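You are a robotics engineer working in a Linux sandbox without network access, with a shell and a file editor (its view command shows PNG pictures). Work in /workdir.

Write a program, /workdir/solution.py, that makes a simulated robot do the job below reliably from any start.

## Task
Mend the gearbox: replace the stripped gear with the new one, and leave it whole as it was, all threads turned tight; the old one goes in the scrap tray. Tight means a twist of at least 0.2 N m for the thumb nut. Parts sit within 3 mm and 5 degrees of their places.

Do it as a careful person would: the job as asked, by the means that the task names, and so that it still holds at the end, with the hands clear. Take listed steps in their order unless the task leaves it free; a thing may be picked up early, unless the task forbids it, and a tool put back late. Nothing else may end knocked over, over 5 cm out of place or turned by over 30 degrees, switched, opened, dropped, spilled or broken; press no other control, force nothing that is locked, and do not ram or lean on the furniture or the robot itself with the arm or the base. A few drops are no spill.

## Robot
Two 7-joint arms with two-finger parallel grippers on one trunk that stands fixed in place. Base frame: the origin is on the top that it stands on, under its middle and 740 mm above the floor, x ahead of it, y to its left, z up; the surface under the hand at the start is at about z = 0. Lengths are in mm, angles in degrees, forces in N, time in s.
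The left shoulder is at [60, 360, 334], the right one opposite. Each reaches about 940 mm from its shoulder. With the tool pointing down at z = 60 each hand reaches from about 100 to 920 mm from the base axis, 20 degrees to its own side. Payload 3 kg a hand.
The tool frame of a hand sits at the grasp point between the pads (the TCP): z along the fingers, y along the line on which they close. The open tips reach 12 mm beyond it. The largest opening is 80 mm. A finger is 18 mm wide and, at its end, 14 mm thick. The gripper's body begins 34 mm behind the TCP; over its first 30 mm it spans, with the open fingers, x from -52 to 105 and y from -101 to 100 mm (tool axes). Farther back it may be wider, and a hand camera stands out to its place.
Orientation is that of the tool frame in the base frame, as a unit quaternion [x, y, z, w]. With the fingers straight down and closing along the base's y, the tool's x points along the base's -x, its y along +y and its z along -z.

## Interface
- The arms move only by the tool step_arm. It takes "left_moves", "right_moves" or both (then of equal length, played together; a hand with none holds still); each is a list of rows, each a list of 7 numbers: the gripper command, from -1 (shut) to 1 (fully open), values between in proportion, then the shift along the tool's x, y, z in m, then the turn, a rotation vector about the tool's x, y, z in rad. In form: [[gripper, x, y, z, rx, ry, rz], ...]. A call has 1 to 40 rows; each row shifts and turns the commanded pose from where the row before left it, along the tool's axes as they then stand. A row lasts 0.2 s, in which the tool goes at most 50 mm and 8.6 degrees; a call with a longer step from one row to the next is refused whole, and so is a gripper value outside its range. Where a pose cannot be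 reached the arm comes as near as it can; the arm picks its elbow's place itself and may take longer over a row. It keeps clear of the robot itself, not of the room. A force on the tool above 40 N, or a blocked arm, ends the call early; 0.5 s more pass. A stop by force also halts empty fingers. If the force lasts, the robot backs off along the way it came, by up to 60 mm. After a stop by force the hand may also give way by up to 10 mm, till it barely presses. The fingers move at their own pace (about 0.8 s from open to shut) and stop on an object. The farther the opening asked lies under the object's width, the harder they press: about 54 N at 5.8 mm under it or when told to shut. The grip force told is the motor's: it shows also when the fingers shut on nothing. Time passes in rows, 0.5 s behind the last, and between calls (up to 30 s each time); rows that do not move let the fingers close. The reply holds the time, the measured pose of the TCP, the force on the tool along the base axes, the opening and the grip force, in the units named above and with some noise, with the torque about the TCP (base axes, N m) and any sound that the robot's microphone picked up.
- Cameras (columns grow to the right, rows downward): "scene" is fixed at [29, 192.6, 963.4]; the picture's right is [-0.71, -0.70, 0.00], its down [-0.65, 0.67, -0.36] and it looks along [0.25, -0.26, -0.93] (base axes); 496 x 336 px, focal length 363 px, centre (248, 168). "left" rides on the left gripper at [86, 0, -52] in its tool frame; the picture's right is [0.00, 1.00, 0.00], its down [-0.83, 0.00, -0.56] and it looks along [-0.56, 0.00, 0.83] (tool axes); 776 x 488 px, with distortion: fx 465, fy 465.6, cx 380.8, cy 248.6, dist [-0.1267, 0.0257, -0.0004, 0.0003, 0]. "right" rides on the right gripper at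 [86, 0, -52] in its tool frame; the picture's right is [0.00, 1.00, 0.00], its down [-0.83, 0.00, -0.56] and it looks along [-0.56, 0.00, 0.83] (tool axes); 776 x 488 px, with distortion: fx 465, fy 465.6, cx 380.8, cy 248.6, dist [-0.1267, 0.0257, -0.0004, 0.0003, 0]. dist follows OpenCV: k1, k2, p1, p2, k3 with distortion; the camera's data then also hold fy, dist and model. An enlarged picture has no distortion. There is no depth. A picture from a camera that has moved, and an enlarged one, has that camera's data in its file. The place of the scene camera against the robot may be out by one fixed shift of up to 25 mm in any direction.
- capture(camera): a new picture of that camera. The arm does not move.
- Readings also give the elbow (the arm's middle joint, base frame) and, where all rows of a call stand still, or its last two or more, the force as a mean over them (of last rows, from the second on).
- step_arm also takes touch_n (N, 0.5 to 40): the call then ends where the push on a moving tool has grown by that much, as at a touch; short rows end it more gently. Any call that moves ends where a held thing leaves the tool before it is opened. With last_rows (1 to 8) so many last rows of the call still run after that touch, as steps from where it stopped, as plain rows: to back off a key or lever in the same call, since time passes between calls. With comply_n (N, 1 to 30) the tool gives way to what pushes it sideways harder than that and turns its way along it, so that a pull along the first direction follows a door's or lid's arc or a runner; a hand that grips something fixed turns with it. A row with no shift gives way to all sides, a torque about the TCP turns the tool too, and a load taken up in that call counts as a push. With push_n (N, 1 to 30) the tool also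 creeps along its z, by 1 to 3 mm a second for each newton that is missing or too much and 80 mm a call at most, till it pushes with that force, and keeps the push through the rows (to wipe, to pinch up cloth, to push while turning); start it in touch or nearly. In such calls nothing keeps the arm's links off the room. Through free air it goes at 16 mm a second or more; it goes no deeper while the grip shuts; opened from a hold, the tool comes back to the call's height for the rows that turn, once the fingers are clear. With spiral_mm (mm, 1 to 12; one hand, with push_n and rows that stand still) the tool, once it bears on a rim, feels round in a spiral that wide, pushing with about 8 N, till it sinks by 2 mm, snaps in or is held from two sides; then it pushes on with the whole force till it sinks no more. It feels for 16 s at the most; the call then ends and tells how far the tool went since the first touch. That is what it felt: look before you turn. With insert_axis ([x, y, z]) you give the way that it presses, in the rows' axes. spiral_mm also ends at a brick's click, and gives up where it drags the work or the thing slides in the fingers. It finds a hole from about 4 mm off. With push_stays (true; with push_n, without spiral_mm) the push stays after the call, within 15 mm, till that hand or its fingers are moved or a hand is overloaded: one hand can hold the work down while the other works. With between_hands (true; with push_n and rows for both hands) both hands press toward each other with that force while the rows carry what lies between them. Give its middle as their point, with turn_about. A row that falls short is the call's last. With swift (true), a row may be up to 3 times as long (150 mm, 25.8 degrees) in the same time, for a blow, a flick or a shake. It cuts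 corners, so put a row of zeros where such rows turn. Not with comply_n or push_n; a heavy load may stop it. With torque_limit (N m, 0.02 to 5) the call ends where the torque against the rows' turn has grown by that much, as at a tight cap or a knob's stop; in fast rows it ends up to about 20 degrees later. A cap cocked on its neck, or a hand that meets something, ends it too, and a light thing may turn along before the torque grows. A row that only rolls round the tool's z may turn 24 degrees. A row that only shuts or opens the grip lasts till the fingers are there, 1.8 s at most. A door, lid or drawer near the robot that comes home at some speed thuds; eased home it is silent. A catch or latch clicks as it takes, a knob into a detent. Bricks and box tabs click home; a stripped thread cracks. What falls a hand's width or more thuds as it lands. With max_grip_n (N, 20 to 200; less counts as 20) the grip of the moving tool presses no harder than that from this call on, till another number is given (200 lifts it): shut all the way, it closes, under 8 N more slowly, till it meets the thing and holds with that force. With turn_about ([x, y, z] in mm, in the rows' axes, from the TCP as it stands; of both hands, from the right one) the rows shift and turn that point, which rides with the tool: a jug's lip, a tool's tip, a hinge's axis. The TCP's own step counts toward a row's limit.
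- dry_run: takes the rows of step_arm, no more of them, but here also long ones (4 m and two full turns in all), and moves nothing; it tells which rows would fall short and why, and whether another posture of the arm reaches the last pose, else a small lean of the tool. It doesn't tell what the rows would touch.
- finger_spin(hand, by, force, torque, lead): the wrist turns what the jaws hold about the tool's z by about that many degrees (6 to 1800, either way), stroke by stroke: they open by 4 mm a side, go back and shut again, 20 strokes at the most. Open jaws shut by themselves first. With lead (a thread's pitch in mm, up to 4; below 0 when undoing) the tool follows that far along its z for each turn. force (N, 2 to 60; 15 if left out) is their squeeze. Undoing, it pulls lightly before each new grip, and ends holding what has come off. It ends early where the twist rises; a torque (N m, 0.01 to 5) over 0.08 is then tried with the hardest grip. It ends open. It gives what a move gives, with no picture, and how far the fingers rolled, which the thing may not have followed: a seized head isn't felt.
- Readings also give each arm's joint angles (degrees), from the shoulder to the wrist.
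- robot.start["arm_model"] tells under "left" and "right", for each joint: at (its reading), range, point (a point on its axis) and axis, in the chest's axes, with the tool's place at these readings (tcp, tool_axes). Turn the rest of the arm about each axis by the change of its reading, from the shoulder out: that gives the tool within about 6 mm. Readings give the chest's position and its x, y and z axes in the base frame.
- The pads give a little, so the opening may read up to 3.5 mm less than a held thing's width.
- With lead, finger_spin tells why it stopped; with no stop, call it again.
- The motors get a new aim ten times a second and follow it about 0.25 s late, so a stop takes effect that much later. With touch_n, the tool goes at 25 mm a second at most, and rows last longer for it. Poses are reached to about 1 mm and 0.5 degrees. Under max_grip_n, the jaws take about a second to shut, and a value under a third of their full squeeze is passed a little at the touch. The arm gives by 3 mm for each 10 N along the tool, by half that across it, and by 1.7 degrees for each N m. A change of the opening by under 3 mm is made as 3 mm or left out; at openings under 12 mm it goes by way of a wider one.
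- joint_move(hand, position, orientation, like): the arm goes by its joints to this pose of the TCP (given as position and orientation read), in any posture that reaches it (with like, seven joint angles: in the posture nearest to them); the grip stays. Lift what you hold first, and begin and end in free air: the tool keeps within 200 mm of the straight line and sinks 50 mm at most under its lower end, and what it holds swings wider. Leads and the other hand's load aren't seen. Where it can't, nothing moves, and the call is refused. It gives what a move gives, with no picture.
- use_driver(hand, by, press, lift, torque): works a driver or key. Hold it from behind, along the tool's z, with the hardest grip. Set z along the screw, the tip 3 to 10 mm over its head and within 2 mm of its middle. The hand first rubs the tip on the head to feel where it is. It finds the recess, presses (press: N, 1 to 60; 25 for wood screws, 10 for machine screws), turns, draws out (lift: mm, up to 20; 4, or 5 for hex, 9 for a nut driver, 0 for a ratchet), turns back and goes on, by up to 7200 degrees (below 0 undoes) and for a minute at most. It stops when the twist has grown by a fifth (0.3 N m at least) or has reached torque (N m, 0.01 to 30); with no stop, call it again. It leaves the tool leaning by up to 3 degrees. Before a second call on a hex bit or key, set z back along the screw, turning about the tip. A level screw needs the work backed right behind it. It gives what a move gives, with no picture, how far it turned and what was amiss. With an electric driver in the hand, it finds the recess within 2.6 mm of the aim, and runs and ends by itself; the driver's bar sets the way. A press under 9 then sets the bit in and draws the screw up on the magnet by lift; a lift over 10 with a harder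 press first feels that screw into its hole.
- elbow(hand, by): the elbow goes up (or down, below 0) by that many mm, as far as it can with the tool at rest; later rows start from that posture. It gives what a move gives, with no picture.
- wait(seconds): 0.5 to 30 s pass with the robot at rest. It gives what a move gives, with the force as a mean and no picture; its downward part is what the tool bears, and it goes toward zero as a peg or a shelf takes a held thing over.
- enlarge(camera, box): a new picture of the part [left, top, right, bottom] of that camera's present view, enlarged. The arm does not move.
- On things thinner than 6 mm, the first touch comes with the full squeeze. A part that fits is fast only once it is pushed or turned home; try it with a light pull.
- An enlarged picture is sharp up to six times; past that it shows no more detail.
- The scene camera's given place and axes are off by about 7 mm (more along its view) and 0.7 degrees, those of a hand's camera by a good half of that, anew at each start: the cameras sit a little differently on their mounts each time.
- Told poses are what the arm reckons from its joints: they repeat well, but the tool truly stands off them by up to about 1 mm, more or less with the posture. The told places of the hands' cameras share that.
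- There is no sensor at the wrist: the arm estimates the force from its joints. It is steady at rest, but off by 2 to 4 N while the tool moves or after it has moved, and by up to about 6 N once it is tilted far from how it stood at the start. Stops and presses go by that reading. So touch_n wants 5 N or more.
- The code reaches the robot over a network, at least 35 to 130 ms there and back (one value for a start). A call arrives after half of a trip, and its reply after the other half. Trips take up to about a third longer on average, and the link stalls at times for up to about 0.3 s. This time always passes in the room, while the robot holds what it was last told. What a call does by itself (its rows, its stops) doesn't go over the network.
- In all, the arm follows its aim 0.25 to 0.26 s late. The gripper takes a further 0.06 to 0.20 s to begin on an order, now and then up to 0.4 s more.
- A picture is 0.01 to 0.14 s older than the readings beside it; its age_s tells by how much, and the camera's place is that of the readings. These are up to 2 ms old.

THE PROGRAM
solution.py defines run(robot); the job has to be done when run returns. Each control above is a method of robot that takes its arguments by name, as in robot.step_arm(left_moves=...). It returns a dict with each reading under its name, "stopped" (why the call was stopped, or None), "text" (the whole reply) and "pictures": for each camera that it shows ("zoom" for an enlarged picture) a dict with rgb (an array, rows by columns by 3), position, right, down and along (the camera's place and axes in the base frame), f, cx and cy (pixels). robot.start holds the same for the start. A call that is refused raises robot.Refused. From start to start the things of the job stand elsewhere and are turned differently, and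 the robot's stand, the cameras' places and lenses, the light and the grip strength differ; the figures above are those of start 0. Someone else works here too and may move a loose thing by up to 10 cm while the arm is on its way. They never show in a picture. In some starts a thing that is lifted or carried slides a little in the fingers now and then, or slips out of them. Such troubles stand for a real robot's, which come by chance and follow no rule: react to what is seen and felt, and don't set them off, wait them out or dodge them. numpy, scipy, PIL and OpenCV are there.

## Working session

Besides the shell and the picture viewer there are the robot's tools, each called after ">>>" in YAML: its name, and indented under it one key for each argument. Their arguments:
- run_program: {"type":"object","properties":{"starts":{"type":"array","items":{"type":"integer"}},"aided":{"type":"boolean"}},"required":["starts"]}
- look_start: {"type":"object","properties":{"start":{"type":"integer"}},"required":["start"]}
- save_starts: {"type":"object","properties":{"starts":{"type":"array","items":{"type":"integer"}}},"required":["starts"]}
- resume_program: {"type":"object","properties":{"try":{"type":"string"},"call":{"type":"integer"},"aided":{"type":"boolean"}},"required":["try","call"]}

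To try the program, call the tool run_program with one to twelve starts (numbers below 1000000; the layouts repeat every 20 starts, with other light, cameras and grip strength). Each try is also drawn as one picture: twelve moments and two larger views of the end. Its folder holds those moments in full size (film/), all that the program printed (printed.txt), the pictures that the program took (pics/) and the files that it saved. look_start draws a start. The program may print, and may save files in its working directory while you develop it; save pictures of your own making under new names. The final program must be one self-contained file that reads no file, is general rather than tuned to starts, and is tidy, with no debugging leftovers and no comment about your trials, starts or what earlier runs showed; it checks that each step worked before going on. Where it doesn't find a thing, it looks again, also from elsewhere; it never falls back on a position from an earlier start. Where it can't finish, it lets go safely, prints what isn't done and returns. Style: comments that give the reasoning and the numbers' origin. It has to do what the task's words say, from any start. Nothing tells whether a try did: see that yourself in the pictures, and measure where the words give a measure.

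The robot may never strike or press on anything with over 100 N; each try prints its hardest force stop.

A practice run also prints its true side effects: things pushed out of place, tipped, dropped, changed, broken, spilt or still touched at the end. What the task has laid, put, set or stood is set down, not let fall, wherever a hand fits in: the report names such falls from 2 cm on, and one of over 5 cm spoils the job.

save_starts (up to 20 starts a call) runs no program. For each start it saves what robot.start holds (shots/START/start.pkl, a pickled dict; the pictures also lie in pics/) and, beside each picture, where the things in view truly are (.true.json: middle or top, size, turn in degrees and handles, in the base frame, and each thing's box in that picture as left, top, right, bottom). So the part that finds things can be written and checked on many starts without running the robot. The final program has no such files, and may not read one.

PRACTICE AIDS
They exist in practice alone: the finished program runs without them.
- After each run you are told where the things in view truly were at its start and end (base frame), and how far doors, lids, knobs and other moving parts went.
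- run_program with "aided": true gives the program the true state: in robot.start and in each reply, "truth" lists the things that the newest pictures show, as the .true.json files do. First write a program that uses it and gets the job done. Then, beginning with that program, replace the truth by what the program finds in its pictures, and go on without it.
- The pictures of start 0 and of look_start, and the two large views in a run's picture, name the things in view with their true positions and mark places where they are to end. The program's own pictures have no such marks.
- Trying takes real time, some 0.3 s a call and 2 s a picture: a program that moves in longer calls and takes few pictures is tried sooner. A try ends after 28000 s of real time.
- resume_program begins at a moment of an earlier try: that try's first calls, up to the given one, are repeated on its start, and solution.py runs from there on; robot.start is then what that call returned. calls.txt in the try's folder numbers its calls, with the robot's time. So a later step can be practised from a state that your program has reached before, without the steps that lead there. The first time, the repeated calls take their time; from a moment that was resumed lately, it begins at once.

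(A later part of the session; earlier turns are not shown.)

```bash
cd /workdir/runs/027_start16 && sed -n 60,118p log.txt | cut -c1-260
```

```text
[34 83s]    r n=6 {'max_grip_n': 60} [146.7 132.6  79.3] yaw 162.2 tilt 0.1 w 24.0 F [-2.7, -2.2, 1.7] j [ 24  32  51 134 -48  34 -49] ely -213 
[35 86s]    r n=8  [147.2 133.   79. ] yaw 10.4 tilt 0.4 w 33.0 F [0.6, -1.2, 0.2] j [ 54  22  24 136 -20  25  84] ely -190 
[36 90s]    r n=13 {'max_grip_n': 25} [148.  132.9  79.4] yaw -120.4 tilt 0.4 w 24.1 F [-0.2, -1.7, 2.0] j [  15   42   61  132  -60   43 -120] ely -228 
[37 93s]    r n=12  [148.2 133.3  79.4] yaw 10.4 tilt 0.5 w 33.1 F [0.6, 0.7, 1.4] j [ 54  22  23 136 -20  26  84] ely -190 
[38 96s]    r n=13 {'max_grip_n': 25} [147.4 132.9  80.2] yaw -120.7 tilt 0.1 w 23.5 F [-0.3, -3.3, 0.7] j [  15   42   61  132  -60   42 -119] ely -230 
[39 100s]    r n=12  [147.5 133.2  81.6] yaw 10.1 tilt 0.2 w 33.5 F [0.7, -0.5, 1.9] j [ 52  21  25 136 -21  26  85] ely -192 
[40 104s]    r n=13 {'max_grip_n': 25} [147.5 133.   80. ] yaw -120.3 tilt 0.2 w 24.2 F [-1.8, 0.5, 1.0] j [  15   41   61  132  -60   42 -120] ely -229 
[41 108s]    r n=12  [147.2 132.9  80.4] yaw 10.2 tilt 0.3 w 33.2 F [-1.2, -0.9, 1.6] j [ 54  21  23 136 -19  26  83] ely -191 
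[42 111s]    r n=13 {'max_grip_n': 25} [147.1 132.4  82.3] yaw -120.1 tilt 0.3 w 24.1 F [-2.8, -3.1, 2.1] j [  15   41   61  132  -59   42 -120] ely -230 
[43 115s]    r n=12  [148.3 132.9  82.1] yaw 10.3 tilt 0.2 w 33.1 F [0.3, 0.4, 1.4] j [ 53  21  24 136 -20  26  84] ely -192 
[44 118s]    r n=13 {'max_grip_n': 25} [147.4 133.3  82.5] yaw -120.7 tilt 0.5 w 23.4 F [0.6, -1.5, 0.7] j [  15   41   61  132  -60   42 -119] ely -230 
[45 122s]    r n=12  [146.7 133.8  83.2] yaw 10.6 tilt 0.3 w 33.4 F [-1.2, 1.1, 0.9] j [ 53  21  25 136 -21  26  85] ely -193 
[46 126s]    r n=13 {'max_grip_n': 25} [147.7 132.8  82.2] yaw -120.7 tilt 0.3 w 24.2 F [-0.9, 0.2, 0.2] j [  14   41   61  132  -59   42 -120] ely -231 
[47 129s]    r n=12  [147.7 133.3  82.8] yaw 10.3 tilt 0.2 w 33.4 F [0.6, -0.7, 0.8] j [ 53  21  24 136 -20  26  84] ely -193 
[48 132s]    r n=13 {'max_grip_n': 25} [147.5 132.8  83.7] yaw -120.4 tilt 0.3 w 24.1 F [-2.5, -3.5, 1.8] j [  14   42   62  132  -60   43 -120] ely -232 
[49 136s]    r n=12  [148.  132.9  83.5] yaw 10.3 tilt 0.4 w 33.1 F [-0.2, -1.3, 0.3] j [ 51  21  26 136 -20  26  84] ely -194 
[50 141s]    r n=13 {'max_grip_n': 25} [147.5 133.1  84. ] yaw -120.5 tilt 0.4 w 23.5 F [-0.3, -0.1, 0.6] j [  15   41   61  132  -59   42 -120] ely -230 
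[51 145s]    r n=12  [147.6 133.2  84.8] yaw 10.9 tilt 0.2 w 33.5 F [0.3, -0.5, 1.3] j [ 53  21  25 136 -20  26  83] ely -194 
[52 148s]    r n=13 {'max_grip_n': 25} [147.  133.   84.1] yaw -121.1 tilt 0.4 w 24.2 F [-1.2, -0.9, 1.3] j [  14   41   62  132  -59   43 -120] ely -231 
[53 151s]    r n=12  [147.2 133.3  84.7] yaw 10.6 tilt 0.4 w 33.4 F [0.3, 0.5, 2.3] j [ 52  21  25 136 -20  26  84] ely -194 
[54 155s]    r n=13 {'max_grip_n': 25} [147.  132.3  84.5] yaw -120.2 tilt 0.1 w 24.2 F [-4.4, -3.1, 0.9] j [  14   42   62  132  -60   43 -120] ely -233 
[55 159s]    r n=12  [148.  132.9  84.9] yaw 10.2 tilt 0.2 w 33.4 F [-0.1, -0.1, 1.6] j [ 51  21  26 136 -21  26  84] ely -195 
[56 162s]    r n=13 {'max_grip_n': 25} [146.9 132.5  84.8] yaw -120.7 tilt 0.3 w 23.5 F [-2.7, -2.7, 2.9] j [  14   41   62  132  -59   43 -120] ely -231 
[56 162s] PICK_UP thumb nut
[57 164s]    r n=1 {'max_grip_n': 40} [146.9 132.5  84.8] yaw -120.4 tilt 0.3 w 23.3 F [-2.5, -3.6, 3.1] j [  14   41   62  132  -59   43 -120] ely -231 
[58 165s]    r n=3 {'touch_n': 10} [147.2 133.2  94.4] yaw -120.7 tilt 0.4 w 23.3 F [-0.4, -0.5, 0.2] j [  13   41   64  132  -58   44 -120] ely -236 
[59 165s] LOOK 12
[59 165s]   see_box gearbox True at [226.  69.  38.] err [ 0.1 -0.2 -0.7] yaw 0.2 tilt 0.2/0   0.4s [0.71,red0.74,str0.69,blu0.62,gre0.0,cov0.59,thu0.0]
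[60 165s] LOOK 13
[60 165s]   see_held thumb nut True at [147. 133.  87.] err [ 0.3 -0.9 -0.8] yaw 0.0 tilt 0.4/0  [  0.    0.1 -14.2   0.1   0.   81.5] 0.1s [0.78]
[60 165s] SET_DOWN thumb nut
[61 169s] TEXT right hand out of reach, approached as far as the arm can: row 11 (row 11: the arm would meet the other arm; short by 13.0 mm and 7.0 degrees)
[61 169s]    r n=31  [153.3 144.9 280. ] yaw -128.0 tilt 0.2 w 23.3 F [0.3, -0.9, 1.6] j [ -11   32   97  127  -37   62 -126] ely -310 
[62 170s] TEXT right hand out of reach, approached as far as the arm can: row 1 (row 1: the arm would meet the other arm; short by 12.0 mm and 3.0 degrees)
[62 170s]    r n=23  [153.7 145.4 279.6] yaw -128.6 tilt 0.2 w 23.3 F [0.3, 0.3, 0.8] j [ -11   32   96  127  -37   62 -125] ely -309 
[63 179s]    r n=40 {'touch_n': 6} [153.7 145.4 279.6] yaw -128.6 tilt 0.2 w 23.3 F [0.2, 0.4, 0.9] j [ -11   32   96  127  -37   62 -125] ely -309 
[64 187s]    r n=40 {'touch_n': 6} [153.7 145.4 279.6] yaw -128.6 tilt 0.2 w 23.3 F [0.2, 0.5, 0.9] j [ -11   32   96  127  -37   62 -125] ely -309 
[65 196s]    r n=40 {'touch_n': 6} [153.7 145.4 279.6] yaw -128.6 tilt 0.2 w 23.3 F [0.2, 0.5, 0.9] j [ -11   32   96  127  -37   62 -125] ely -309 
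[66 202s]    r n=30 {'touch_n': 6} [153.7 145.4 279.6] yaw -128.6 tilt 0.2 w 23.3 F [0.2, 0.5, 0.9] j [ -11   32   96  127  -37   62 -125] ely -309 
[66 202s]   -> feel_down 265.4
[67 203s] TEXT right hand out of reach, approached as far as the arm can: row 1 (row 1: the arm would meet the other arm; short by 7.0 mm and 0.0 degrees)
[67 203s]    r n=3  [153.7 145.4 279.6] yaw -128.6 tilt 0.2 w 23.3 F [0.2, 0.5, 0.9] j [ -11   32   96  127  -37   62 -125] ely -309 
[67 203s] SEARCH gearbox scrap tray gear board leaflet new gear
[68 210s]    r n=34  [349.7   0.5 409.8] yaw 0.4 tilt 30.3 w 23.3 F [0.2, 0.4, 1.7] j [-69  10 115 111  13  94  46] ely -350 
[69 210s] LOOK 14
[69 210s]   find gearbox True at [226.  70.  38.] err [ 0.1  0.5 -0.6] yaw 0.2 tilt 0.2/0   1.4s [0.63]
[69 210s]   find scrap tray True at [322. 337.  -1.] err [-0.4  4.2 -5.3] yaw 89.9 tilt 1.3/None   0.3s [0.8]
[69 210s]   find gear board True at [ 258.5 -173.8   10.6] tilt 0.2   0.5s [0.75]
[69 210s]   find leaflet True at [513.  23. 135.] err [-23.7  -4.4   1.6] yaw 89.3 tilt 61.0/0   0.7s [0.92]
[69 210s]   find new gear True at [ 327. -215.   24.] err [-1.2  0.6  2. ] yaw -0.6 tilt 16.8/17   7.0s [0.74,0.72,0.72,0.57,0.41,0.74,0.35,0.35,0.42,0.37,0.37,0.5,0.49,0.23,0.24,0.28,0.49,0.23,0.48,0.28,0.23,0.37,0.48,0.19]
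[69 210s] PRINT something is in the way of the thumb nut
[69 210s] BACK_OFF
[70 223s]    r n=10  [380.9  -0.8 250.7] yaw 0.0 tilt 0.3 w 23.3 F [-1.7, -1.2, 1.3] j [-74  10 122 137 -11  48  57] ely -349 
[70 223s] PRINT a move was refused: it found no way there; nothing moved
[70 223s] BACK_OFF
[71 224s]    r n=3  [380.   -0.3 249.4] yaw -0.1 tilt 0.3 w 23.3 F [-0.8, -1.0, 0.9] j [-73   9 122 137 -10  48  56] ely -347 
[71 224s] PRINT a move was refused: it found no way there; nothing moved
[71 224s] BACK_OFF
[72 226s]    r n=3  [380.    0.7 249.9] yaw 0.0 tilt 0.3 w 23.3 F [-0.8, 0.5, 0.8] j [-73   9 122 137 -11  48  57] ely -347 
```

View /workdir/runs/027_start16/film.png

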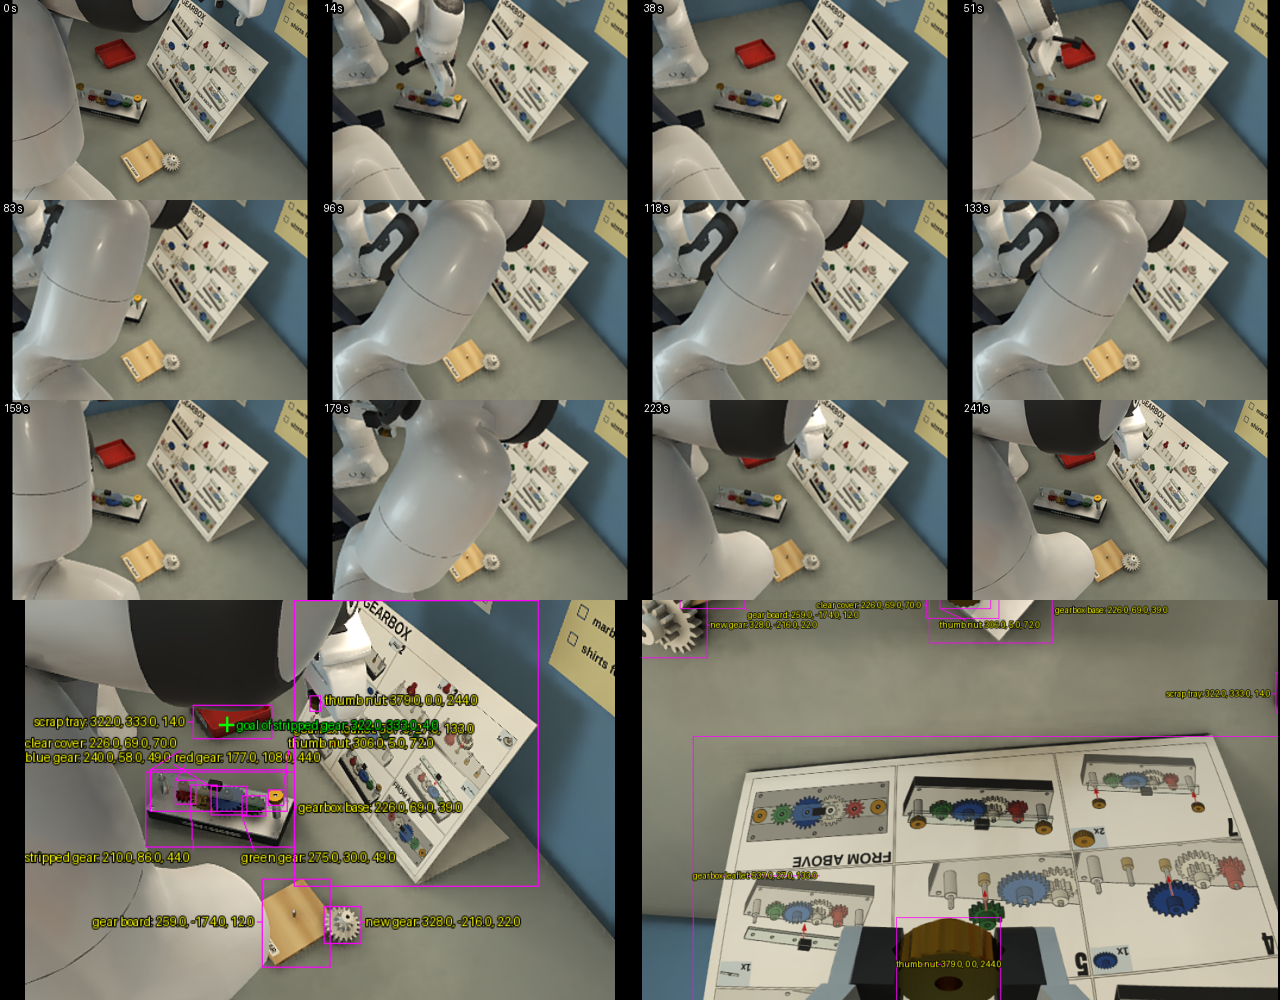

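```bash
cd /workdir/runs && for d in 027_start*; do echo == $d; grep -B1 ' JM ' $d/log.txt | grep -v '^--' | sed -E 's/.*\] +([lr]) (JM|n=[0-9]+).*\[ *([-0-9. ]+)\] yaw.* w ([0-9.]+) F.* j (\[.*\]).*/\1 \2 \3 w\4 \5/' | paste - - | cut -c1-200; done | head -90; grep -h TEXT 027_start*/log.txt | cut -d']' -f2- | cut -c1-170 | sed -E 's/[0-9.]+/N/g' | sort | uniq -c
```

```text
== 027_start0
l n=29 380.3   0.3 250.9 w80.1 [ 13  -6  35 137   5  48  45]	l JM 380.1   0.2 250.1 w80.1 [ 34  -5  15 137   2  48  47]
[14 32s] RETIRE	l JM 369.6 345.2 370.1 w80.1 [  3 -46   0 153   0  72   3]
r n=7 369.9 -344.8  371.  w80.1 [ 13 -46  -9 153  -7  73  10]	r JM 380.    0.2 250.1 w80.1 [ 34  -5  15 137   1  48  47]
r n=17 379.4   0.3 249.7 w33.9 [ 44  -5   5 138   1  48  48]	r JM 380.6  -0.4 249.8 w33.9 [ 35  -5  13 138   2  48  47]
[68 184s] RETIRE	r JM 369.3 -345.1  370.3 w33.9 [  3 -46   0 153   0  72   2]
l n=7 369.  344.9 369.2 w80.1 [  2 -46   0 153   0  73   3]	l JM 379.8  -0.2 250.2 w80.1 [ 34  -5  14 138   2  48  47]
l n=13 379.8   0.3 249.7 w33.2 [ 63  -5 -15 137  -2  48  50]	l JM 380.6   0.1 249.9 w33.2 [ 36  -5  13 137   2  48  48]
[112 307s] RETIRE	l JM 370.2 345.  370.1 w33.2 [  3 -46   0 153   0  73   2]
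r n=7 369.7 -345.6  370.4 w33.9 [  2 -46   0 153   0  73   3]	r JM 379.8   0.4 249.6 w33.9 [ 34  -5  15 138   1  48  48]
r n=17 381.1   0.7 250.5 w26.6 [ 60  -5 -12 137  -1  48  49]	r JM 380.4   0.3 250.  w26.6 [ 38  -5  10 137   1  48  48]
[161 401s] RETIRE	r JM 369.7 -345.5  369.8 w26.6 [  2 -46   0 153   0  72   3]
l n=7 369.1 345.3 369.9 w33.2 [  2 -46   0 153   0  73   2]	l JM 379.7  -0.1 249.5 w33.2 [ 33  -5  15 138   2  48  47]
l n=6 380.4  -1.  249.6 w26.9 [ 34  -5  14 137   2  48  47]	l JM 380.4   0.2 249.6 w26.9 [ 34  -5  14 138   2  47  47]
[182 441s] RETIRE	l JM 369.7 344.9 370.2 w26.9 [  3 -46   0 153   0  72   2]
r n=7 367.7 -345.1  370.6 w26.6 [  2 -46   0 153   0  73   2]	r JM 380.    0.6 250.3 w26.6 [ 34  -5  15 137   2  48  47]
r n=17 379.2  -0.3 249.2 w32.9 [ 45  -5   3 138   1  48  48]	r JM 379.9   0.6 250.3 w32.9 [ 34  -5  14 137   2  48  47]
[264 627s] RETIRE	r JM 369.4 -345.3  370.3 w32.9 [  3 -46   0 153   0  73   2]
l n=7 368.6 344.4 369.8 w26.9 [  2 -46   0 153   0  73   3]	l JM 379.5   0.  249.7 w26.9 [ 35  -5  13 138   1  47  47]
l n=26 380.5   0.9 250.  w33.2 [ 13  -6  35 138   6  47  44]	l JM 379.5   0.2 249.7 w33.2 [ 35  -5  14 138   2  47  47]
[323 777s] RETIRE	l JM 369.9 345.5 370.2 w33.2 [  3 -46   0 153   0  72   3]
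== 027_start1
l n=28 380.3  -0.5 249.9 w80.0 [  1  -7  47 137   7  48  43]	l JM 380.1  -0.4 249.4 w80.0 [ 33  -5  16 137   2  48  47]
[14 34s] RETIRE	l JM 369.9 345.  370.1 w80.0 [  3 -46   0 153   0  72   2]
r n=7 369.2 -346.   370.8 w80.0 [ 16 -47 -11 153  -9  74  11]	r JM 379.4   0.4 249.5 w80.0 [ 34  -5  14 138   2  48  47]
r n=19 381.2   0.4 248.9 w26.7 [ 28  -5  20 137   2  47  46]	r JM 380.2   0.  249.6 w26.7 [ 28  -5  20 138   2  47  46]
[149 388s] RETIRE	r JM 369.9 -345.1  370.5 w26.7 [  3 -46   0 153   0  72   3]
l n=7 367.5 344.3 370.  w80.0 [  2 -46   0 153   0  73   3]	l JM 379.9  -0.3 250.  w80.0 [ 34  -5  15 138   1  47  48]
l n=6 380.3   0.2 250.1 w27.0 [ 52  -5  -4 137   0  48  48]	l JM 379.8  -0.5 249.9 w27.0 [ 42  -5   6 137   1  48  48]
[170 428s] RETIRE	l JM 369.7 345.3 370.  w27.0 [  3 -46   0 153   0  73   3]
r n=7 369.4 -344.7  370.1 w26.7 [  2 -46   0 153   0  73   3]	r JM 379.7   0.3 250.  w26.7 [ 34  -5  15 137   2  48  47]
r n=21 380.    0.1 250.7 w33.2 [  9  -6  39 137   6  48  44]	r JM 379.7  -0.3 250.5 w33.2 [ 35  -5  14 138   2  48  47]
[365 910s] RETIRE	r JM 369.4 -344.9  370.3 w33.2 [  3 -46   0 153   0  72   3]
== 027_start12
l n=30 380.1   0.1 250.6 w79.9 [ 12  -6  36 138   5  48  45]	l JM 379.8   0.3 249.9 w79.9 [ 35  -5  13 138   2  47  47]
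[14 33s] RETIRE	l JM 369.8 344.8 370.  w79.9 [  2 -46   1 153   1  72   2]
r n=7 368.7 -345.5  370.8 w79.9 [  7 -46  -3 153  -2  73   5]	r JM 379.6   0.3 249.8 w79.9 [ 34  -5  14 138   1  47  47]
r n=17 379.6  -0.5 250.2 w33.6 [ 19  -6  29 138   4  47  46]	r JM 379.8   0.  250.3 w33.6 [ 28  -5  21 138   3  47  46]
[68 179s] RETIRE	r JM 370.1 -345.2  370.2 w33.6 [  3 -46   0 153   0  72   3]
l n=7 369.2 344.7 368.9 w79.9 [  2 -46   1 153   1  73   2]	l JM 379.3  -0.9 249.8 w79.9 [ 35  -5  13 137   1  48  47]
l n=13 379.3  -0.8 249.7 w26.9 [ 21  -6  28 137   3  48  46]	l JM 380.   -0.3 249.7 w26.9 [ 30  -5  19 137   2  48  47]
[192 444s] RETIRE	l JM 369.8 345.  369.6 w26.9 [  2 -46   1 153   1  72   2]
r n=7 369.1 -344.6  369.5 w33.6 [  2 -46   0 153   0  73   3]	r JM 379.7   0.4 249.9 w33.6 [ 35  -5  14 137   2  48  47]
r n=18 380.5   0.8 250.8 w26.9 [ 45  -5   4 137   0  47  48]	r JM 380.2  -0.1 249.5 w26.9 [ 37  -5  11 138   1  47  48]
[213 484s] RETIRE	r JM 369.7 -345.3  369.8 w26.9 [  3 -46   0 153   0  72   3]
l n=7 368.7 345.2 371.  w26.9 [  2 -46   1 153   1  73   2]	l JM 379.6  -0.6 249.9 w26.9 [ 35  -5  13 137   1  48  47]
l n=15 380.9   0.9 250.5 w33.4 [-36 -36  81 135  42  60  18]	l JM 379.8  -0.6 249.9 w33.4 [ 34  -5  14 137   2  48  47]
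[443 988s] RETIRE	l JM 370.  345.2 370.3 w33.4 [  2 -46   1 153   1  72   2]
== 027_start15
l n=31 380.1  -0.1 250.8 w80.0 [ 14  -6  34 137   5  48  45]	l JM 379.7  -0.1 249.7 w80.0 [ 30  -5  18 137   2  48  47]
[16 33s] RETIRE	l JM 370.1 345.6 370.1 w80.0 [  3 -46   0 153   0  72   3]
r n=7 369.1 -344.8  370.6 w80.0 [  0 -46   2 153   2  73   1]	r JM 379.8   0.2 249.7 w80.0 [ 35  -5  14 137   1  48  48]
r n=7 380.1   0.6 250.1 w80.0 [ 28  -5  20 137   3  48  46]	r JM 380.1   0.6 250.1 w80.0 [ 28  -5  20 137   3  48  46]
[32 74s] RETIRE	r JM 369.7 -345.   370.5 w80.0 [  3 -46   0 153   0  72   3]
l n=7 368.7 344.5 369.6 w80.0 [  2 -46   0 153   0  73   3]	l JM 380.1  -0.3 249.4 w80.0 [ 34  -5  14 137   2  48  47]
l n=20 380.2   0.7 250.2 w33.1 [ 36  -5  12 138   2  47  47]	l JM 380.    0.4 250.2 w33.1 [ 36  -5  12 137   1  48  47]
[347 846s] RETIRE	l JM 369.3 345.4 370.5 w33.1 [  2 -46   1 153   1  73   2]
== 027_start16
l n=30 380.1  -0.1 249.8 w80.0 [  4  -7  44 138   7  48  44]	l JM 380.    0.2 249.9 w80.0 [ 35  -5  13 138   2  47  47]
[14 34s] RETIRE	l JM 369.9 345.1 370.2 w80.0 [  2 -46   1 153   1  72   2]
r n=7 370.1 -345.6  370.  w80.0 [ 14 -46  -9 153  -7  73  10]	r JM 379.7   0.5 249.2 w80.0 [ 34  -5  14 137   2  48  47]
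== 027_start17
l n=29 379.5   0.  250.  w79.9 [  9  -7  40 138   6  47  44]	l JM 379.9   0.  250.  w79.9 [ 28  -5  20 138   3  47  46]
[14 33s] RETIRE	l JM 370.1 345.5 370.  w79.9 [  2 -46   1 153   0  72   2]
r n=7 369.4 -345.5  370.2 w79.9 [  1 -46   1 153   1  73   2]	r JM 379.7   0.2 249.4 w79.9 [ 34  -5  15 138   1  48  47]
r n=13 381.2   0.8 251.8 w32.9 [ 50  -5  -1 137   0  48  48]	r JM 379.9   0.3 250.4 w32.9 [ 36  -5  12 137   2  48  47]
[179 317s] RETIRE	r JM 369.8 -345.5  370.3 w32.9 [  3 -46   0 153   0  72   3]
== 027_start18
l n=29 379.7   0.  249.5 w80.0 [ 13  -6  35 138   5  47  45]	l JM 379.6  -0.2 249.9 w80.0 [ 33  -5  15 138   2  47  47]
[14 32s] RETIRE	l JM 369.3 344.9 370.  w80.0 [  3 -46   0 153   0  73   3]
r n=7 368.5 -344.   371.3 w80.0 [  8 -46  -4 153  -3  73   6]	r JM 379.5   0.  249.7 w80.0 [ 35  -5  14 138   2  48  47]
r n=20 379.5   1.3 250.5 w33.1 [ 42  -5   7 137   1  48  48]	r JM 379.5   0.4 250.5 w33.1 [ 42  -5   7 137   1  48  48]
[68 184s] RETIRE	r JM 370.1 -345.5  369.9 w33.1 [  2 -46   1 153   1  72   2]
l n=7 368.2 345.1 369.  w80.0 [  2 -46   0 153   0  73   2]	l JM 379.8   0.  249.7 w80.0 [ 33  -5  15 138   2  47  47]
l n=18 381.   -0.2 249.9 w33.9 [ 33  -5  15 137   2  47  47]	l JM 379.7  -0.4 249.5 w33.9 [ 33  -5  15 138   2  47  47]
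[112 303s] RETIRE	l JM 369.8 345.1 370.1 w33.9 [  3 -46   0 153   0  72   3]
r n=7 369.1 -344.7  370.2 w33.1 [  2 -46   1 153   1  73   2]	r JM 379.3  -0.3 249.8 w33.1 [ 35  -5  14 138   1  48  48]
r n=19 379.4  -0.9 248.3 w26.7 [ 58  -5 -10 138  -1  47  49]	r JM 380.   -0.2 250.1 w26.7 [ 37  -5  11 138   1  48  48]
[161 393s] RETIRE	r JM 369.4 -345.4  369.8 w26.7 [  2 -46   1 153   1  72   2]
l n=7 369.3 345.3 369.1 w33.9 [  2 -46   0 153   0  72   2]	l JM 379.1  -0.4 250.  w33.9 [ 34  -5  14 138   2  48  47]
l n=13 380.1  -0.6 250.5 w26.4 [ 11  -6  37 137   5  48  45]	l JM 380.2  -0.2 250.1 w26.4 [ 34  -5  15 137   2  48  47]
[203 483s] RETIRE	l JM 369.8 344.9 369.9 w26.4 [  3 -46   0 153   0  72   3]
r n=7 368.8 -344.5  370.  w26.7 [  2 -46   1 153   1  73   2]	r JM 379.5   0.8 250.  w26.7 [ 33  -5  15 137   2  48  47]
r n=18 379.4   0.1 249.3 w33.1 [ 32  -5  16 138   2  47  47]	r JM 380.4   0.3 250.6 w33.1 [ 32  -5  16 138   2  47  47]
[272 639s] RETIRE	r JM 369.8 -344.7  370.3 w33.1 [  2 -46   1 153   1  72   2]
l n=7 368.9 345.2 369.7 w26.4 [  2 -46   0 153   0  73   3]	l JM 379.7  -0.2 250.4 w26.4 [ 34  -5  14 138   2  48  48]
l n=8 380.3  -0.5 250.2 w33.6 [ 19  -6  29 137   3  48  46]	l JM 380.2  -0.1 249.9 w33.6 [ 33  -5  15 137   1  48  48]
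[329 778s] RETIRE	l JM 370.1 345.6 370.4 w33.6 [  3 -46   0 153   0  72   2]
== 027_start19
l n=29 380.5   0.3 250.6 w80.1 [ 11  -6  37 137   5  48  45]	l JM 380.2  -0.3 250.2 w80.1 [ 34  -5  15 137   2  48  47]
      1  TEXT heard: thud, thud
     51  TEXT right hand out of reach, approached as far as the arm can: row N (row N: the arm would meet the other arm; short by N mm and N degrees)
      1  TEXT right hand out of reach, approached as far as the arm can: row N (row N: the arm would meet the robot's body; short by N mm and N degrees)
```

```bash
cd /workdir/runs && for d in 027_start{0,1,3,6,9,12,15,17,18,19}; do echo == $d; grep -E 'PRINT|STOP|TEXT' $d/log.txt | grep -v 'touch_n\|torque grew' | cut -c1-230 | head -24; done
```

```text
== 027_start0
[321 768s] PRINT The gearbox is mended, and the stripped gear lies in the scrap tray.
== 027_start1
[179 445s] PRINT the fingers missed the new gear
[183 450s] PRINT the new gear has moved
[323 775s]    r n=2 {'push_n': 6, 'spiral_mm': 3, 'insert_axis': [-0.015306964668924361, -0.007335337578598262, 0.9998559344501747]} [233.8  22.8  86.5] yaw 141.3 tilt 1.3 w 23.9 F [-2.7, 0.5, 1.6] j [ 21  13  40 151 -27  22 -56] 
[363 903s] PRINT The gearbox is mended, and the stripped gear lies in the scrap tray.
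== 027_start3
[328 768s] PRINT The gearbox is mended, and the stripped gear lies in the scrap tray.
== 027_start6
[447 936s]    l n=6 {'max_grip_n': 25} [140.6 -27.5  79.7] yaw -163.7 tilt 0.1 w 24.0 F [-2.1, 1.3, 1.0] j [ 25  13  47 155 -31  18 -63] ely 252 STOP stopped in row 2 (left hand): the force on the tool passed its limit at 40 N (th
[447 936s] PRINT stopped in row 2 (left hand): the force on the tool passed its limit at 40 N (the readings are from after the stop); the commanded pose is now the measured one
[463 964s]    l n=16 {'max_grip_n': 60, 'torque_limit': 0.4} [140.5 -26.3  79.2] yaw -168.3 tilt 0.4 w 24.0 F [-0.8, 1.9, 0.6] j [ 21  14  50 155 -35  19 -65] ely 255 STOP stopped in row 3 (left hand): the force on the tool passed
[464 966s]    l n=2  [140.3 -25.5  78.9] yaw -168.5 tilt 0.3 w 34.0 F [-1.6, -0.5, -0.2] j [ 21  14  50 155 -35  19 -65] ely 255 STOP stopped in row 1 (left hand): the force on the tool passed its limit at 40 N (the readings are f
[464 966s] PRINT stopped in row 1 (left hand): the force on the tool passed its limit at 40 N (the readings are from after the stop); the commanded pose is now the measured one
[511 1082s] PRINT The gearbox is mended, and the stripped gear lies in the scrap tray.
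== 027_start9
[402 1017s] PRINT The gearbox is mended, and the stripped gear lies in the scrap tray.
== 027_start12
[409 914s]    l n=16 {'max_grip_n': 60, 'torque_limit': 0.4} [161.2 -22.2  81.2] yaw 169.2 tilt 0.1 w 0.0 F [2.0, -1.2, 0.9] j [ 21  13  48 155 -31  19 -93] ely 258 STOP stopped in row 12 (left hand): the held thing left the tool;
[409 914s] PRINT the fingers missed the thumb nut
[415 925s] PRINT the gearbox was not in its place
[441 980s] PRINT The gearbox is mended, and the stripped gear lies in the scrap tray.
== 027_start15
[317 782s]    l n=16 {'max_grip_n': 60, 'torque_limit': 0.4} [214.3 -48.5  79.9] yaw -134.5 tilt 0.1 w 0.0 F [-3.0, -2.5, 0.1] j [ 35  15  30 148 -22  20 -49] ely 240 STOP stopped in row 16 (left hand): the held thing left the too
[317 782s] PRINT the fingers missed the thumb nut
[323 792s] PRINT the gearbox was not in its place
[345 840s] PRINT The gearbox is mended, and the stripped gear lies in the scrap tray.
== 027_start17
[66 183s] TEXT heard: thud, thud
[66 183s]    r n=19  [332.2  14.9 342.7] yaw 23.3 tilt 24.4 w 0.0 F [2.0, 2.0, 2.8] j [ 30  -5  17 121  19  82  17] ely -315 STOP stopped in row 15 (right hand): the held thing left the tool; the commanded pose is now the measured
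[67 184s] PRINT the thumb nut slipped out of the fingers
[71 196s] TEXT right hand out of reach, approached as far as the arm can: row 33 (row 33: the arm would meet the other arm; short by 11.0 mm and 8.0 degrees)
[72 197s] TEXT right hand out of reach, approached as far as the arm can: row 1 (row 1: the arm would meet the other arm; short by 35.0 mm and 0.0 degrees)
[74 202s] TEXT right hand out of reach, approached as far as the arm can: row 16 (row 16: the arm would meet the other arm; short by 4.0 mm and 8.0 degrees)
[77 207s] PRINT the thumb nut was not in its place
[78 214s] TEXT right hand out of reach, approached as far as the arm can: row 26 (row 26: the arm would meet the robot's body; short by 19.0 mm and 7.0 degrees)
[80 218s] TEXT right hand out of reach, approached as far as the arm can: row 13 (row 13: the arm would meet the other arm; short by 1.0 mm and 5.0 degrees)
[82 219s] TEXT right hand out of reach, approached as far as the arm can: row 2 (row 2: the arm would meet the other arm; short by 2.0 mm and 7.0 degrees)
[84 221s] TEXT right hand out of reach, approached as far as the arm can: row 2 (row 2: the arm would meet the other arm; short by 2.0 mm and 7.0 degrees)
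[86 222s] TEXT right hand out of reach, approached as far as the arm can: row 2 (row 2: the arm would meet the other arm; short by 2.0 mm and 7.0 degrees)
[87 222s] PRINT the thumb nut has moved
[88 226s] TEXT right hand out of reach, approached as far as the arm can: row 15 (row 15: the arm would meet the other arm; short by 1.0 mm and 7.0 degrees)
[97 244s] PRINT the thumb nut was not in its place
[98 248s] TEXT right hand out of reach, approached as far as the arm can: row 11 (row 11: the arm would meet the other arm; short by 18.0 mm and 3.0 degrees)
[100 250s] TEXT right hand out of reach, approached as far as the arm can: row 2 (row 2: the arm would meet the other arm; short by 22.0 mm and 6.0 degrees)
[102 251s] TEXT right hand out of reach, approached as far as the arm can: row 2 (row 2: the arm would meet the other arm; short by 21.0 mm and 6.0 degrees)
[104 253s] TEXT right hand out of reach, approached as far as the arm can: row 2 (row 2: the arm would meet the other arm; short by 22.0 mm and 6.0 degrees)
[106 254s] TEXT right hand out of reach, approached as far as the arm can: row 2 (row 2: the arm would meet the other arm; short by 21.0 mm and 6.0 degrees)
[107 254s] PRINT the thumb nut has moved
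[108 256s] TEXT right hand out of reach, approached as far as the arm can: row 2 (row 2: the arm would meet the other arm; short by 21.0 mm and 5.0 degrees)
[110 258s] TEXT right hand out of reach, approached as far as the arm can: row 2 (row 2: the arm would meet the other arm; short by 21.0 mm and 5.0 degrees)
[112 259s] TEXT right hand out of reach, approached as far as the arm can: row 2 (row 2: the arm would meet the other arm; short by 21.0 mm and 6.0 degrees)
== 027_start18
[327 774s] PRINT The gearbox is mended, and the stripped gear lies in the scrap tray.
== 027_start19
[225 510s]    l n=2 {'push_n': 6, 'spiral_mm': 3, 'insert_axis': [0.000524395394127172, -0.003966991111297918, 0.9999919939634484]} [ 340.3 -138.5   85.9] yaw -164.9 tilt 0.3 w 23.1 F [1.6, -1.0, 1.8] j [ 18  36  42 120 -39  38 -7
[337 799s] PRINT The gearbox is mended, and the stripped gear lies in the scrap tray.
```

```bash
cd /workdir/runs && grep -n '' 027_start6/log.txt | awk -F'[][ ]' '$2>=425 && $2<=480' | cut -c1-215
```

```text
582:[425 888s]    l n=6 {'max_grip_n': 25} [140.6 -27.5  82.4] yaw 146.8 tilt 0.2 w 23.5 F [-4.2, 2.0, 3.4] j [  16   16   55  154  -38   21 -107] ely 260 
583:[426 890s]    l n=5  [141.  -28.4  82. ] yaw -163.0 tilt 0.5 w 33.5 F [-0.7, 0.4, 0.9] j [ 26  12  46 155 -29  19 -64] ely 252 
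584:[427 893s]    l n=6 {'max_grip_n': 25} [140.5 -27.1  81.7] yaw 146.0 tilt 0.2 w 24.2 F [-1.7, 1.5, 0.9] j [  15   16   55  154  -39   21 -108] ely 261 
585:[428 895s]    l n=5  [141.  -28.2  81.3] yaw -162.6 tilt 0.2 w 33.2 F [-2.4, 0.2, 0.9] j [ 26  13  46 155 -29  18 -64] ely 252 
586:[429 897s]    l n=6 {'max_grip_n': 25} [140.  -27.8  81.2] yaw 146.8 tilt 0.0 w 23.5 F [-1.9, 2.8, 2.0] j [  17   16   54  154  -38   20 -108] ely 258 
587:[430 899s]    l n=5  [140.6 -28.   81.6] yaw -163.4 tilt 0.1 w 33.5 F [-1.4, 0.0, 1.3] j [ 27  12  45 155 -29  18 -65] ely 252 
588:[431 902s]    l n=6 {'max_grip_n': 25} [140.4 -27.9  81.4] yaw 146.8 tilt 0.0 w 24.0 F [-0.8, 1.9, 1.9] j [  16   16   54  154  -38   21 -108] ely 259 
589:[432 903s]    l n=5  [140.8 -27.9  81.5] yaw -163.1 tilt 0.3 w 33.0 F [-1.4, 0.6, 0.2] j [ 26  12  46 155 -28  18 -64] ely 252 
590:[433 906s]    l n=6 {'max_grip_n': 25} [140.1 -27.6  81.3] yaw 146.9 tilt 0.3 w 24.0 F [-3.7, 2.5, 2.1] j [  16   16   54  154  -39   20 -107] ely 259 
591:[434 908s]    l n=5  [140.6 -28.1  81.1] yaw -163.4 tilt 0.3 w 33.0 F [-1.4, 0.4, 1.1] j [ 27  12  45 155 -30  18 -63] ely 252 
592:[435 910s]    l n=6 {'max_grip_n': 25} [140.1 -27.9  80.6] yaw 146.8 tilt 0.3 w 23.5 F [-3.7, 3.5, 0.7] j [  16   16   54  154  -40   21 -106] ely 258 
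593:[436 912s]    l n=5  [140.7 -28.6  81.2] yaw -162.9 tilt 0.3 w 33.5 F [-0.7, 1.4, 0.8] j [ 26  13  46 155 -29  19 -64] ely 252 
594:[437 914s]    l n=6 {'max_grip_n': 25} [140.8 -27.8  81. ] yaw 146.3 tilt 0.2 w 24.2 F [-2.8, 3.7, 0.8] j [  16   16   54  154  -40   21 -107] ely 259 
595:[438 916s]    l n=5  [141.1 -28.2  80.6] yaw -162.8 tilt 0.1 w 33.2 F [-1.5, 0.0, 0.3] j [ 26  13  46 155 -30  18 -63] ely 252 
596:[439 919s]    l n=6 {'max_grip_n': 25} [140.8 -27.6  81. ] yaw 146.4 tilt 0.1 w 23.5 F [-0.2, 6.6, 2.9] j [  15   16   55  154  -40   21 -107] ely 260 
597:[440 921s]    l n=5  [140.5 -28.2  81.5] yaw -163.0 tilt 0.3 w 33.5 F [-0.1, 0.9, 0.3] j [ 26  13  46 155 -30  18 -63] ely 252 
598:[441 923s]    l n=6 {'max_grip_n': 25} [140.5 -27.4  80. ] yaw 146.6 tilt 0.2 w 23.5 F [-3.1, 4.0, -0.1] j [  15   17   55  154  -40   21 -106] ely 260 
599:[442 925s]    l n=5  [140.6 -28.3  80.8] yaw -163.3 tilt 0.4 w 33.5 F [-1.6, -0.2, 0.0] j [ 25  13  47 155 -30  19 -63] ely 252 
600:[443 928s]    l n=6 {'max_grip_n': 25} [140.8 -27.8  79.5] yaw 146.4 tilt 0.1 w 24.5 F [-2.7, 2.5, -0.4] j [  15   17   54  154  -41   21 -106] ely 259 
601:[444 930s]    l n=5  [141.1 -28.3  80. ] yaw -162.6 tilt 0.5 w 33.5 F [-1.2, 0.4, 0.7] j [ 25  13  46 155 -31  18 -62] ely 252 
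602:[445 932s]    l n=6 {'max_grip_n': 25} [140.9 -27.6  80.5] yaw 146.1 tilt 0.3 w 23.5 F [-0.3, 7.1, 1.5] j [  14   17   55  154  -41   22 -106] ely 260 
603:[446 934s]    l n=5  [140.7 -28.   81. ] yaw -162.9 tilt 0.2 w 33.5 F [-1.5, 1.4, 0.8] j [ 25  13  47 155 -31  19 -63] ely 253 
604:[447 936s]    l n=6 {'max_grip_n': 25} [140.6 -27.5  79.7] yaw -163.7 tilt 0.1 w 24.0 F [-2.1, 1.3, 1.0] j [ 25  13  47 155 -31  18 -63] ely 252 STOP stopped in row 2 (left hand): the force on the tool passed it
605:[447 936s] PRINT stopped in row 2 (left hand): the force on the tool passed its limit at 40 N (the readings are from after the stop); the commanded pose is now the measured one
606:[447 936s] BACK_OFF
607:[448 937s]    l n=1  [140.6 -27.5  79.7] yaw -163.7 tilt 0.1 w 34.0 F [-1.6, 0.7, 1.0] j [ 25  13  47 155 -31  19 -63] ely 252 
608:[449 939s]    l n=8  [139.7 -27.6 140.2] yaw -163.7 tilt 0.1 w 34.0 F [-1.0, 0.1, -0.2] j [ 17  -7  65 157  15  27 -96] ely 290 
609:[449 939s] SCREW_ON thumb nut
610:[449 939s]     grasp [141. -28.  80.] yaw -170 tilt 0 askew 0 w 24 body 24.0 tips 3.6
611:[450 940s]    l n=3  [141.6 -28.6 140. ] yaw -169.8 tilt 0.1 w 34.0 F [-1.1, 0.0, 0.9] j [  17   -7   64  156   13   27 -101] ely 290 
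612:[451 940s] LOOK 51
613:[451 940s]   see_box gearbox True at [ 192. -115.   38.] err [-0.2  0.6 -1. ] yaw 0.0 tilt 0.1/0   0.5s [0.72,red0.66,new0.77,blu0.68,gre0.0,cov0.61,thu0.67,thu0.0]
614:[451 940s]   see_fitted thumb nut True at [141. -27.  72.] err [-0.3  0.9 -1.4] yaw 0.0 tilt 0.1/0 h 0.0  0.0s [0.66]
615:[451 940s]     grasp [141. -27.  80.] yaw -170 tilt 0 askew 0 w 24 body 24.0 tips 3.0
616:[452 942s]    l n=2  [140.6 -27.2 110.4] yaw -169.7 tilt 0.2 w 34.0 F [-1.2, 0.2, 0.1] j [  8   6  67 157 -15  22 -81] ely 276 
617:[453 944s]    l n=8 {'touch_n': 8} [140.8 -26.6  79.3] yaw -170.2 tilt 0.1 w 34.0 F [-0.7, -0.6, 0.1] j [ 21  14  50 155 -35  19 -67] ely 254 
618:[454 945s]    l n=2  [141.  -26.6  79.4] yaw -164.7 tilt 0.1 w 34.0 F [-0.6, -0.2, 0.3] j [ 22  14  49 155 -34  19 -62] ely 254 
619:[455 948s]    l n=6 {'max_grip_n': 25} [140.2 -26.7  79.4] yaw 148.0 tilt 0.3 w 24.0 F [-3.1, 4.2, 1.3] j [  12   18   57  154  -43   22 -103] ely 262 
620:[456 950s]    l n=5  [140.7 -27.2  80.1] yaw -164.3 tilt 0.3 w 33.0 F [-1.8, 1.2, 0.4] j [ 22  14  49 155 -33  19 -62] ely 254 
621:[457 952s]    l n=6 {'max_grip_n': 25} [140.7 -26.6  78.5] yaw 148.1 tilt 0.1 w 24.2 F [-3.2, 1.8, 0.4] j [  13   18   56  154  -44   22 -102] ely 262 
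622:[458 954s]    l n=5  [140.6 -27.6  79.6] yaw -164.5 tilt 0.2 w 33.2 F [-0.8, 0.1, 0.7] j [ 22  14  49 155 -34  19 -62] ely 254 
623:[459 956s]    l n=6 {'max_grip_n': 25} [141.2 -27.1  79.6] yaw 147.8 tilt 0.2 w 23.5 F [-1.4, 1.1, 0.6] j [  12   18   57  154  -44   22 -102] ely 262 
624:[460 958s]    l n=5  [141.  -27.   79.1] yaw -164.5 tilt 0.3 w 33.2 F [-1.5, 0.6, 0.6] j [ 22  14  48 155 -35  18 -61] ely 253 
625:[461 961s]    l n=6 {'max_grip_n': 25} [140.5 -27.   79.9] yaw 148.1 tilt 0.3 w 23.8 F [-0.9, 1.6, 0.4] j [  13   18   57  154  -44   22 -102] ely 262 
626:[462 962s]    l n=5  [140.4 -27.1  79.4] yaw -167.9 tilt 0.3 w 32.8 F [-1.0, -0.3, -0.2] j [ 21  14  50 155 -35  19 -64] ely 254 
627:[463 964s]    l n=16 {'max_grip_n': 60, 'torque_limit': 0.4} [140.5 -26.3  79.2] yaw -168.3 tilt 0.4 w 24.0 F [-0.8, 1.9, 0.6] j [ 21  14  50 155 -35  19 -65] ely 255 STOP stopped in row 3 (left hand): the force
628:[464 966s]    l n=2  [140.3 -25.5  78.9] yaw -168.5 tilt 0.3 w 34.0 F [-1.6, -0.5, -0.2] j [ 21  14  50 155 -35  19 -65] ely 255 STOP stopped in row 1 (left hand): the force on the tool passed its limit at 40 N 
629:[464 966s] PRINT stopped in row 1 (left hand): the force on the tool passed its limit at 40 N (the readings are from after the stop); the commanded pose is now the measured one
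630:[464 966s] BACK_OFF
631:[465 968s]    l n=8  [140.5 -24.6 140.3] yaw -168.5 tilt 0.3 w 33.0 F [-0.8, -0.2, -0.6] j [  10  -10   72  157   22   28 -106] ely 289 
632:[465 968s] SCREW_ON thumb nut
633:[465 968s]     grasp [141. -27.  80.] yaw 160 tilt 0 askew 0 w 24 body 23.0 tips 3.0
634:[466 970s]    l n=7  [140.5 -27.4 139.7] yaw 159.9 tilt 0.1 w 33.0 F [-0.7, 1.1, 0.0] j [  16   -8   65  157   15   27 -132] ely 290 
635:[467 970s] LOOK 52
636:[467 970s]   see_box gearbox True at [ 190. -112.   38.] err [ 0.2  0.6 -1. ] yaw -0.3 tilt 0.2/0   0.5s [0.75,red0.67,new0.78,blu0.48,gre0.0,cov0.7,thu0.77,thu0.0]
637:[467 970s]   see_fitted thumb nut True at [140. -24.  72.] err [-0.4  1.1 -0.2] yaw -0.0 tilt 0.2/0 h 0.0  0.0s [0.77]
638:[467 970s]     grasp [140. -24.  80.] yaw 160 tilt 0 askew 0 w 24 body 20.0 tips 3.0
639:[468 972s]    l n=3  [139.6 -23.5 139.7] yaw 160.0 tilt 0.4 w 33.0 F [-0.4, 1.0, 0.0] j [  17   -8   65  157   17   28 -134] ely 292 
640:[469 972s] LOOK 53
641:[469 972s]   see_box gearbox True at [ 191. -112.   38.] err [ 0.7  0.7 -0.9] yaw -0.0 tilt 0.2/0   0.5s [0.76,red0.72,new0.75,blu0.0,gre0.0,cov0.75,thu0.73,thu0.0]
642:[469 972s]   see_fitted thumb nut True at [140. -24.  72.] err [-0.3  1.  -0.1] yaw 0.0 tilt 0.2/0 h 0.0  0.0s [0.73]
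643:[469 972s]     grasp [140. -24.  80.] yaw 160 tilt 0 askew 0 w 24 body 21.0 tips 3.0
644:[470 974s]    l n=2  [139.6 -24.8 110.1] yaw 159.9 tilt 0.3 w 33.0 F [-1.5, 1.0, 0.3] j [   9    5   66  157  -13   21 -112] ely 276 
645:[471 976s]    l n=8 {'touch_n': 8} [139.7 -23.4  79.7] yaw 159.9 tilt 0.3 w 33.0 F [-1.2, -0.2, 1.5] j [ 22  13  49 155 -34  19 -98] ely 255 
646:[472 978s]    l n=4  [140.4 -24.6  79.5] yaw -164.6 tilt 0.2 w 33.0 F [-1.8, 0.3, 0.5] j [ 29  12  43 156 -27  18 -67] ely 251 
647:[473 980s]    l n=6 {'max_grip_n': 25} [139.8 -23.8  79.3] yaw 148.1 tilt 0.2 w 24.2 F [-2.1, -0.2, 0.8] j [  19   14   51  155  -37   19 -107] ely 257 
648:[474 982s]    l n=5  [140.2 -23.4  79.7] yaw -164.3 tilt 0.1 w 33.2 F [-2.1, 1.1, 0.1] j [ 28  12  44 156 -28  18 -66] ely 252 
649:[475 984s]    l n=6 {'max_grip_n': 25} [138.8 -23.4  79.6] yaw 147.6 tilt 0.1 w 23.8 F [-0.5, 2.2, -0.2] j [  18   15   52  155  -37   19 -108] ely 258 
650:[476 986s]    l n=5  [139.1 -23.9  80.2] yaw -164.3 tilt 0.0 w 32.8 F [0.5, 1.4, 0.8] j [ 28  12  44 156 -28  18 -66] ely 252 
651:[477 990s]    l n=6 {'max_grip_n': 25} [139.7 -24.2  80. ] yaw 148.0 tilt 0.2 w 24.2 F [-0.5, 2.4, 0.9] j [  18   15   52  155  -38   20 -107] ely 258 
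652:[478 992s]    l n=5  [139.7 -24.5  79.6] yaw -164.6 tilt 0.3 w 33.2 F [-0.9, -0.1, 0.5] j [ 28  12  44 156 -29  17 -65] ely 251 
653:[479 994s]    l n=6 {'max_grip_n': 25} [139.7 -24.1  80.8] yaw 148.1 tilt 0.2 w 24.2 F [-1.0, 0.4, 2.3] j [  17   15   53  155  -37   20 -107] ely 259 
654:[480 996s]    l n=5  [140.3 -23.8  80.5] yaw -168.1 tilt 0.3 w 33.2 F [-0.7, 0.7, 0.6] j [ 26  12  46 156 -29  18 -69] ely 253 
```

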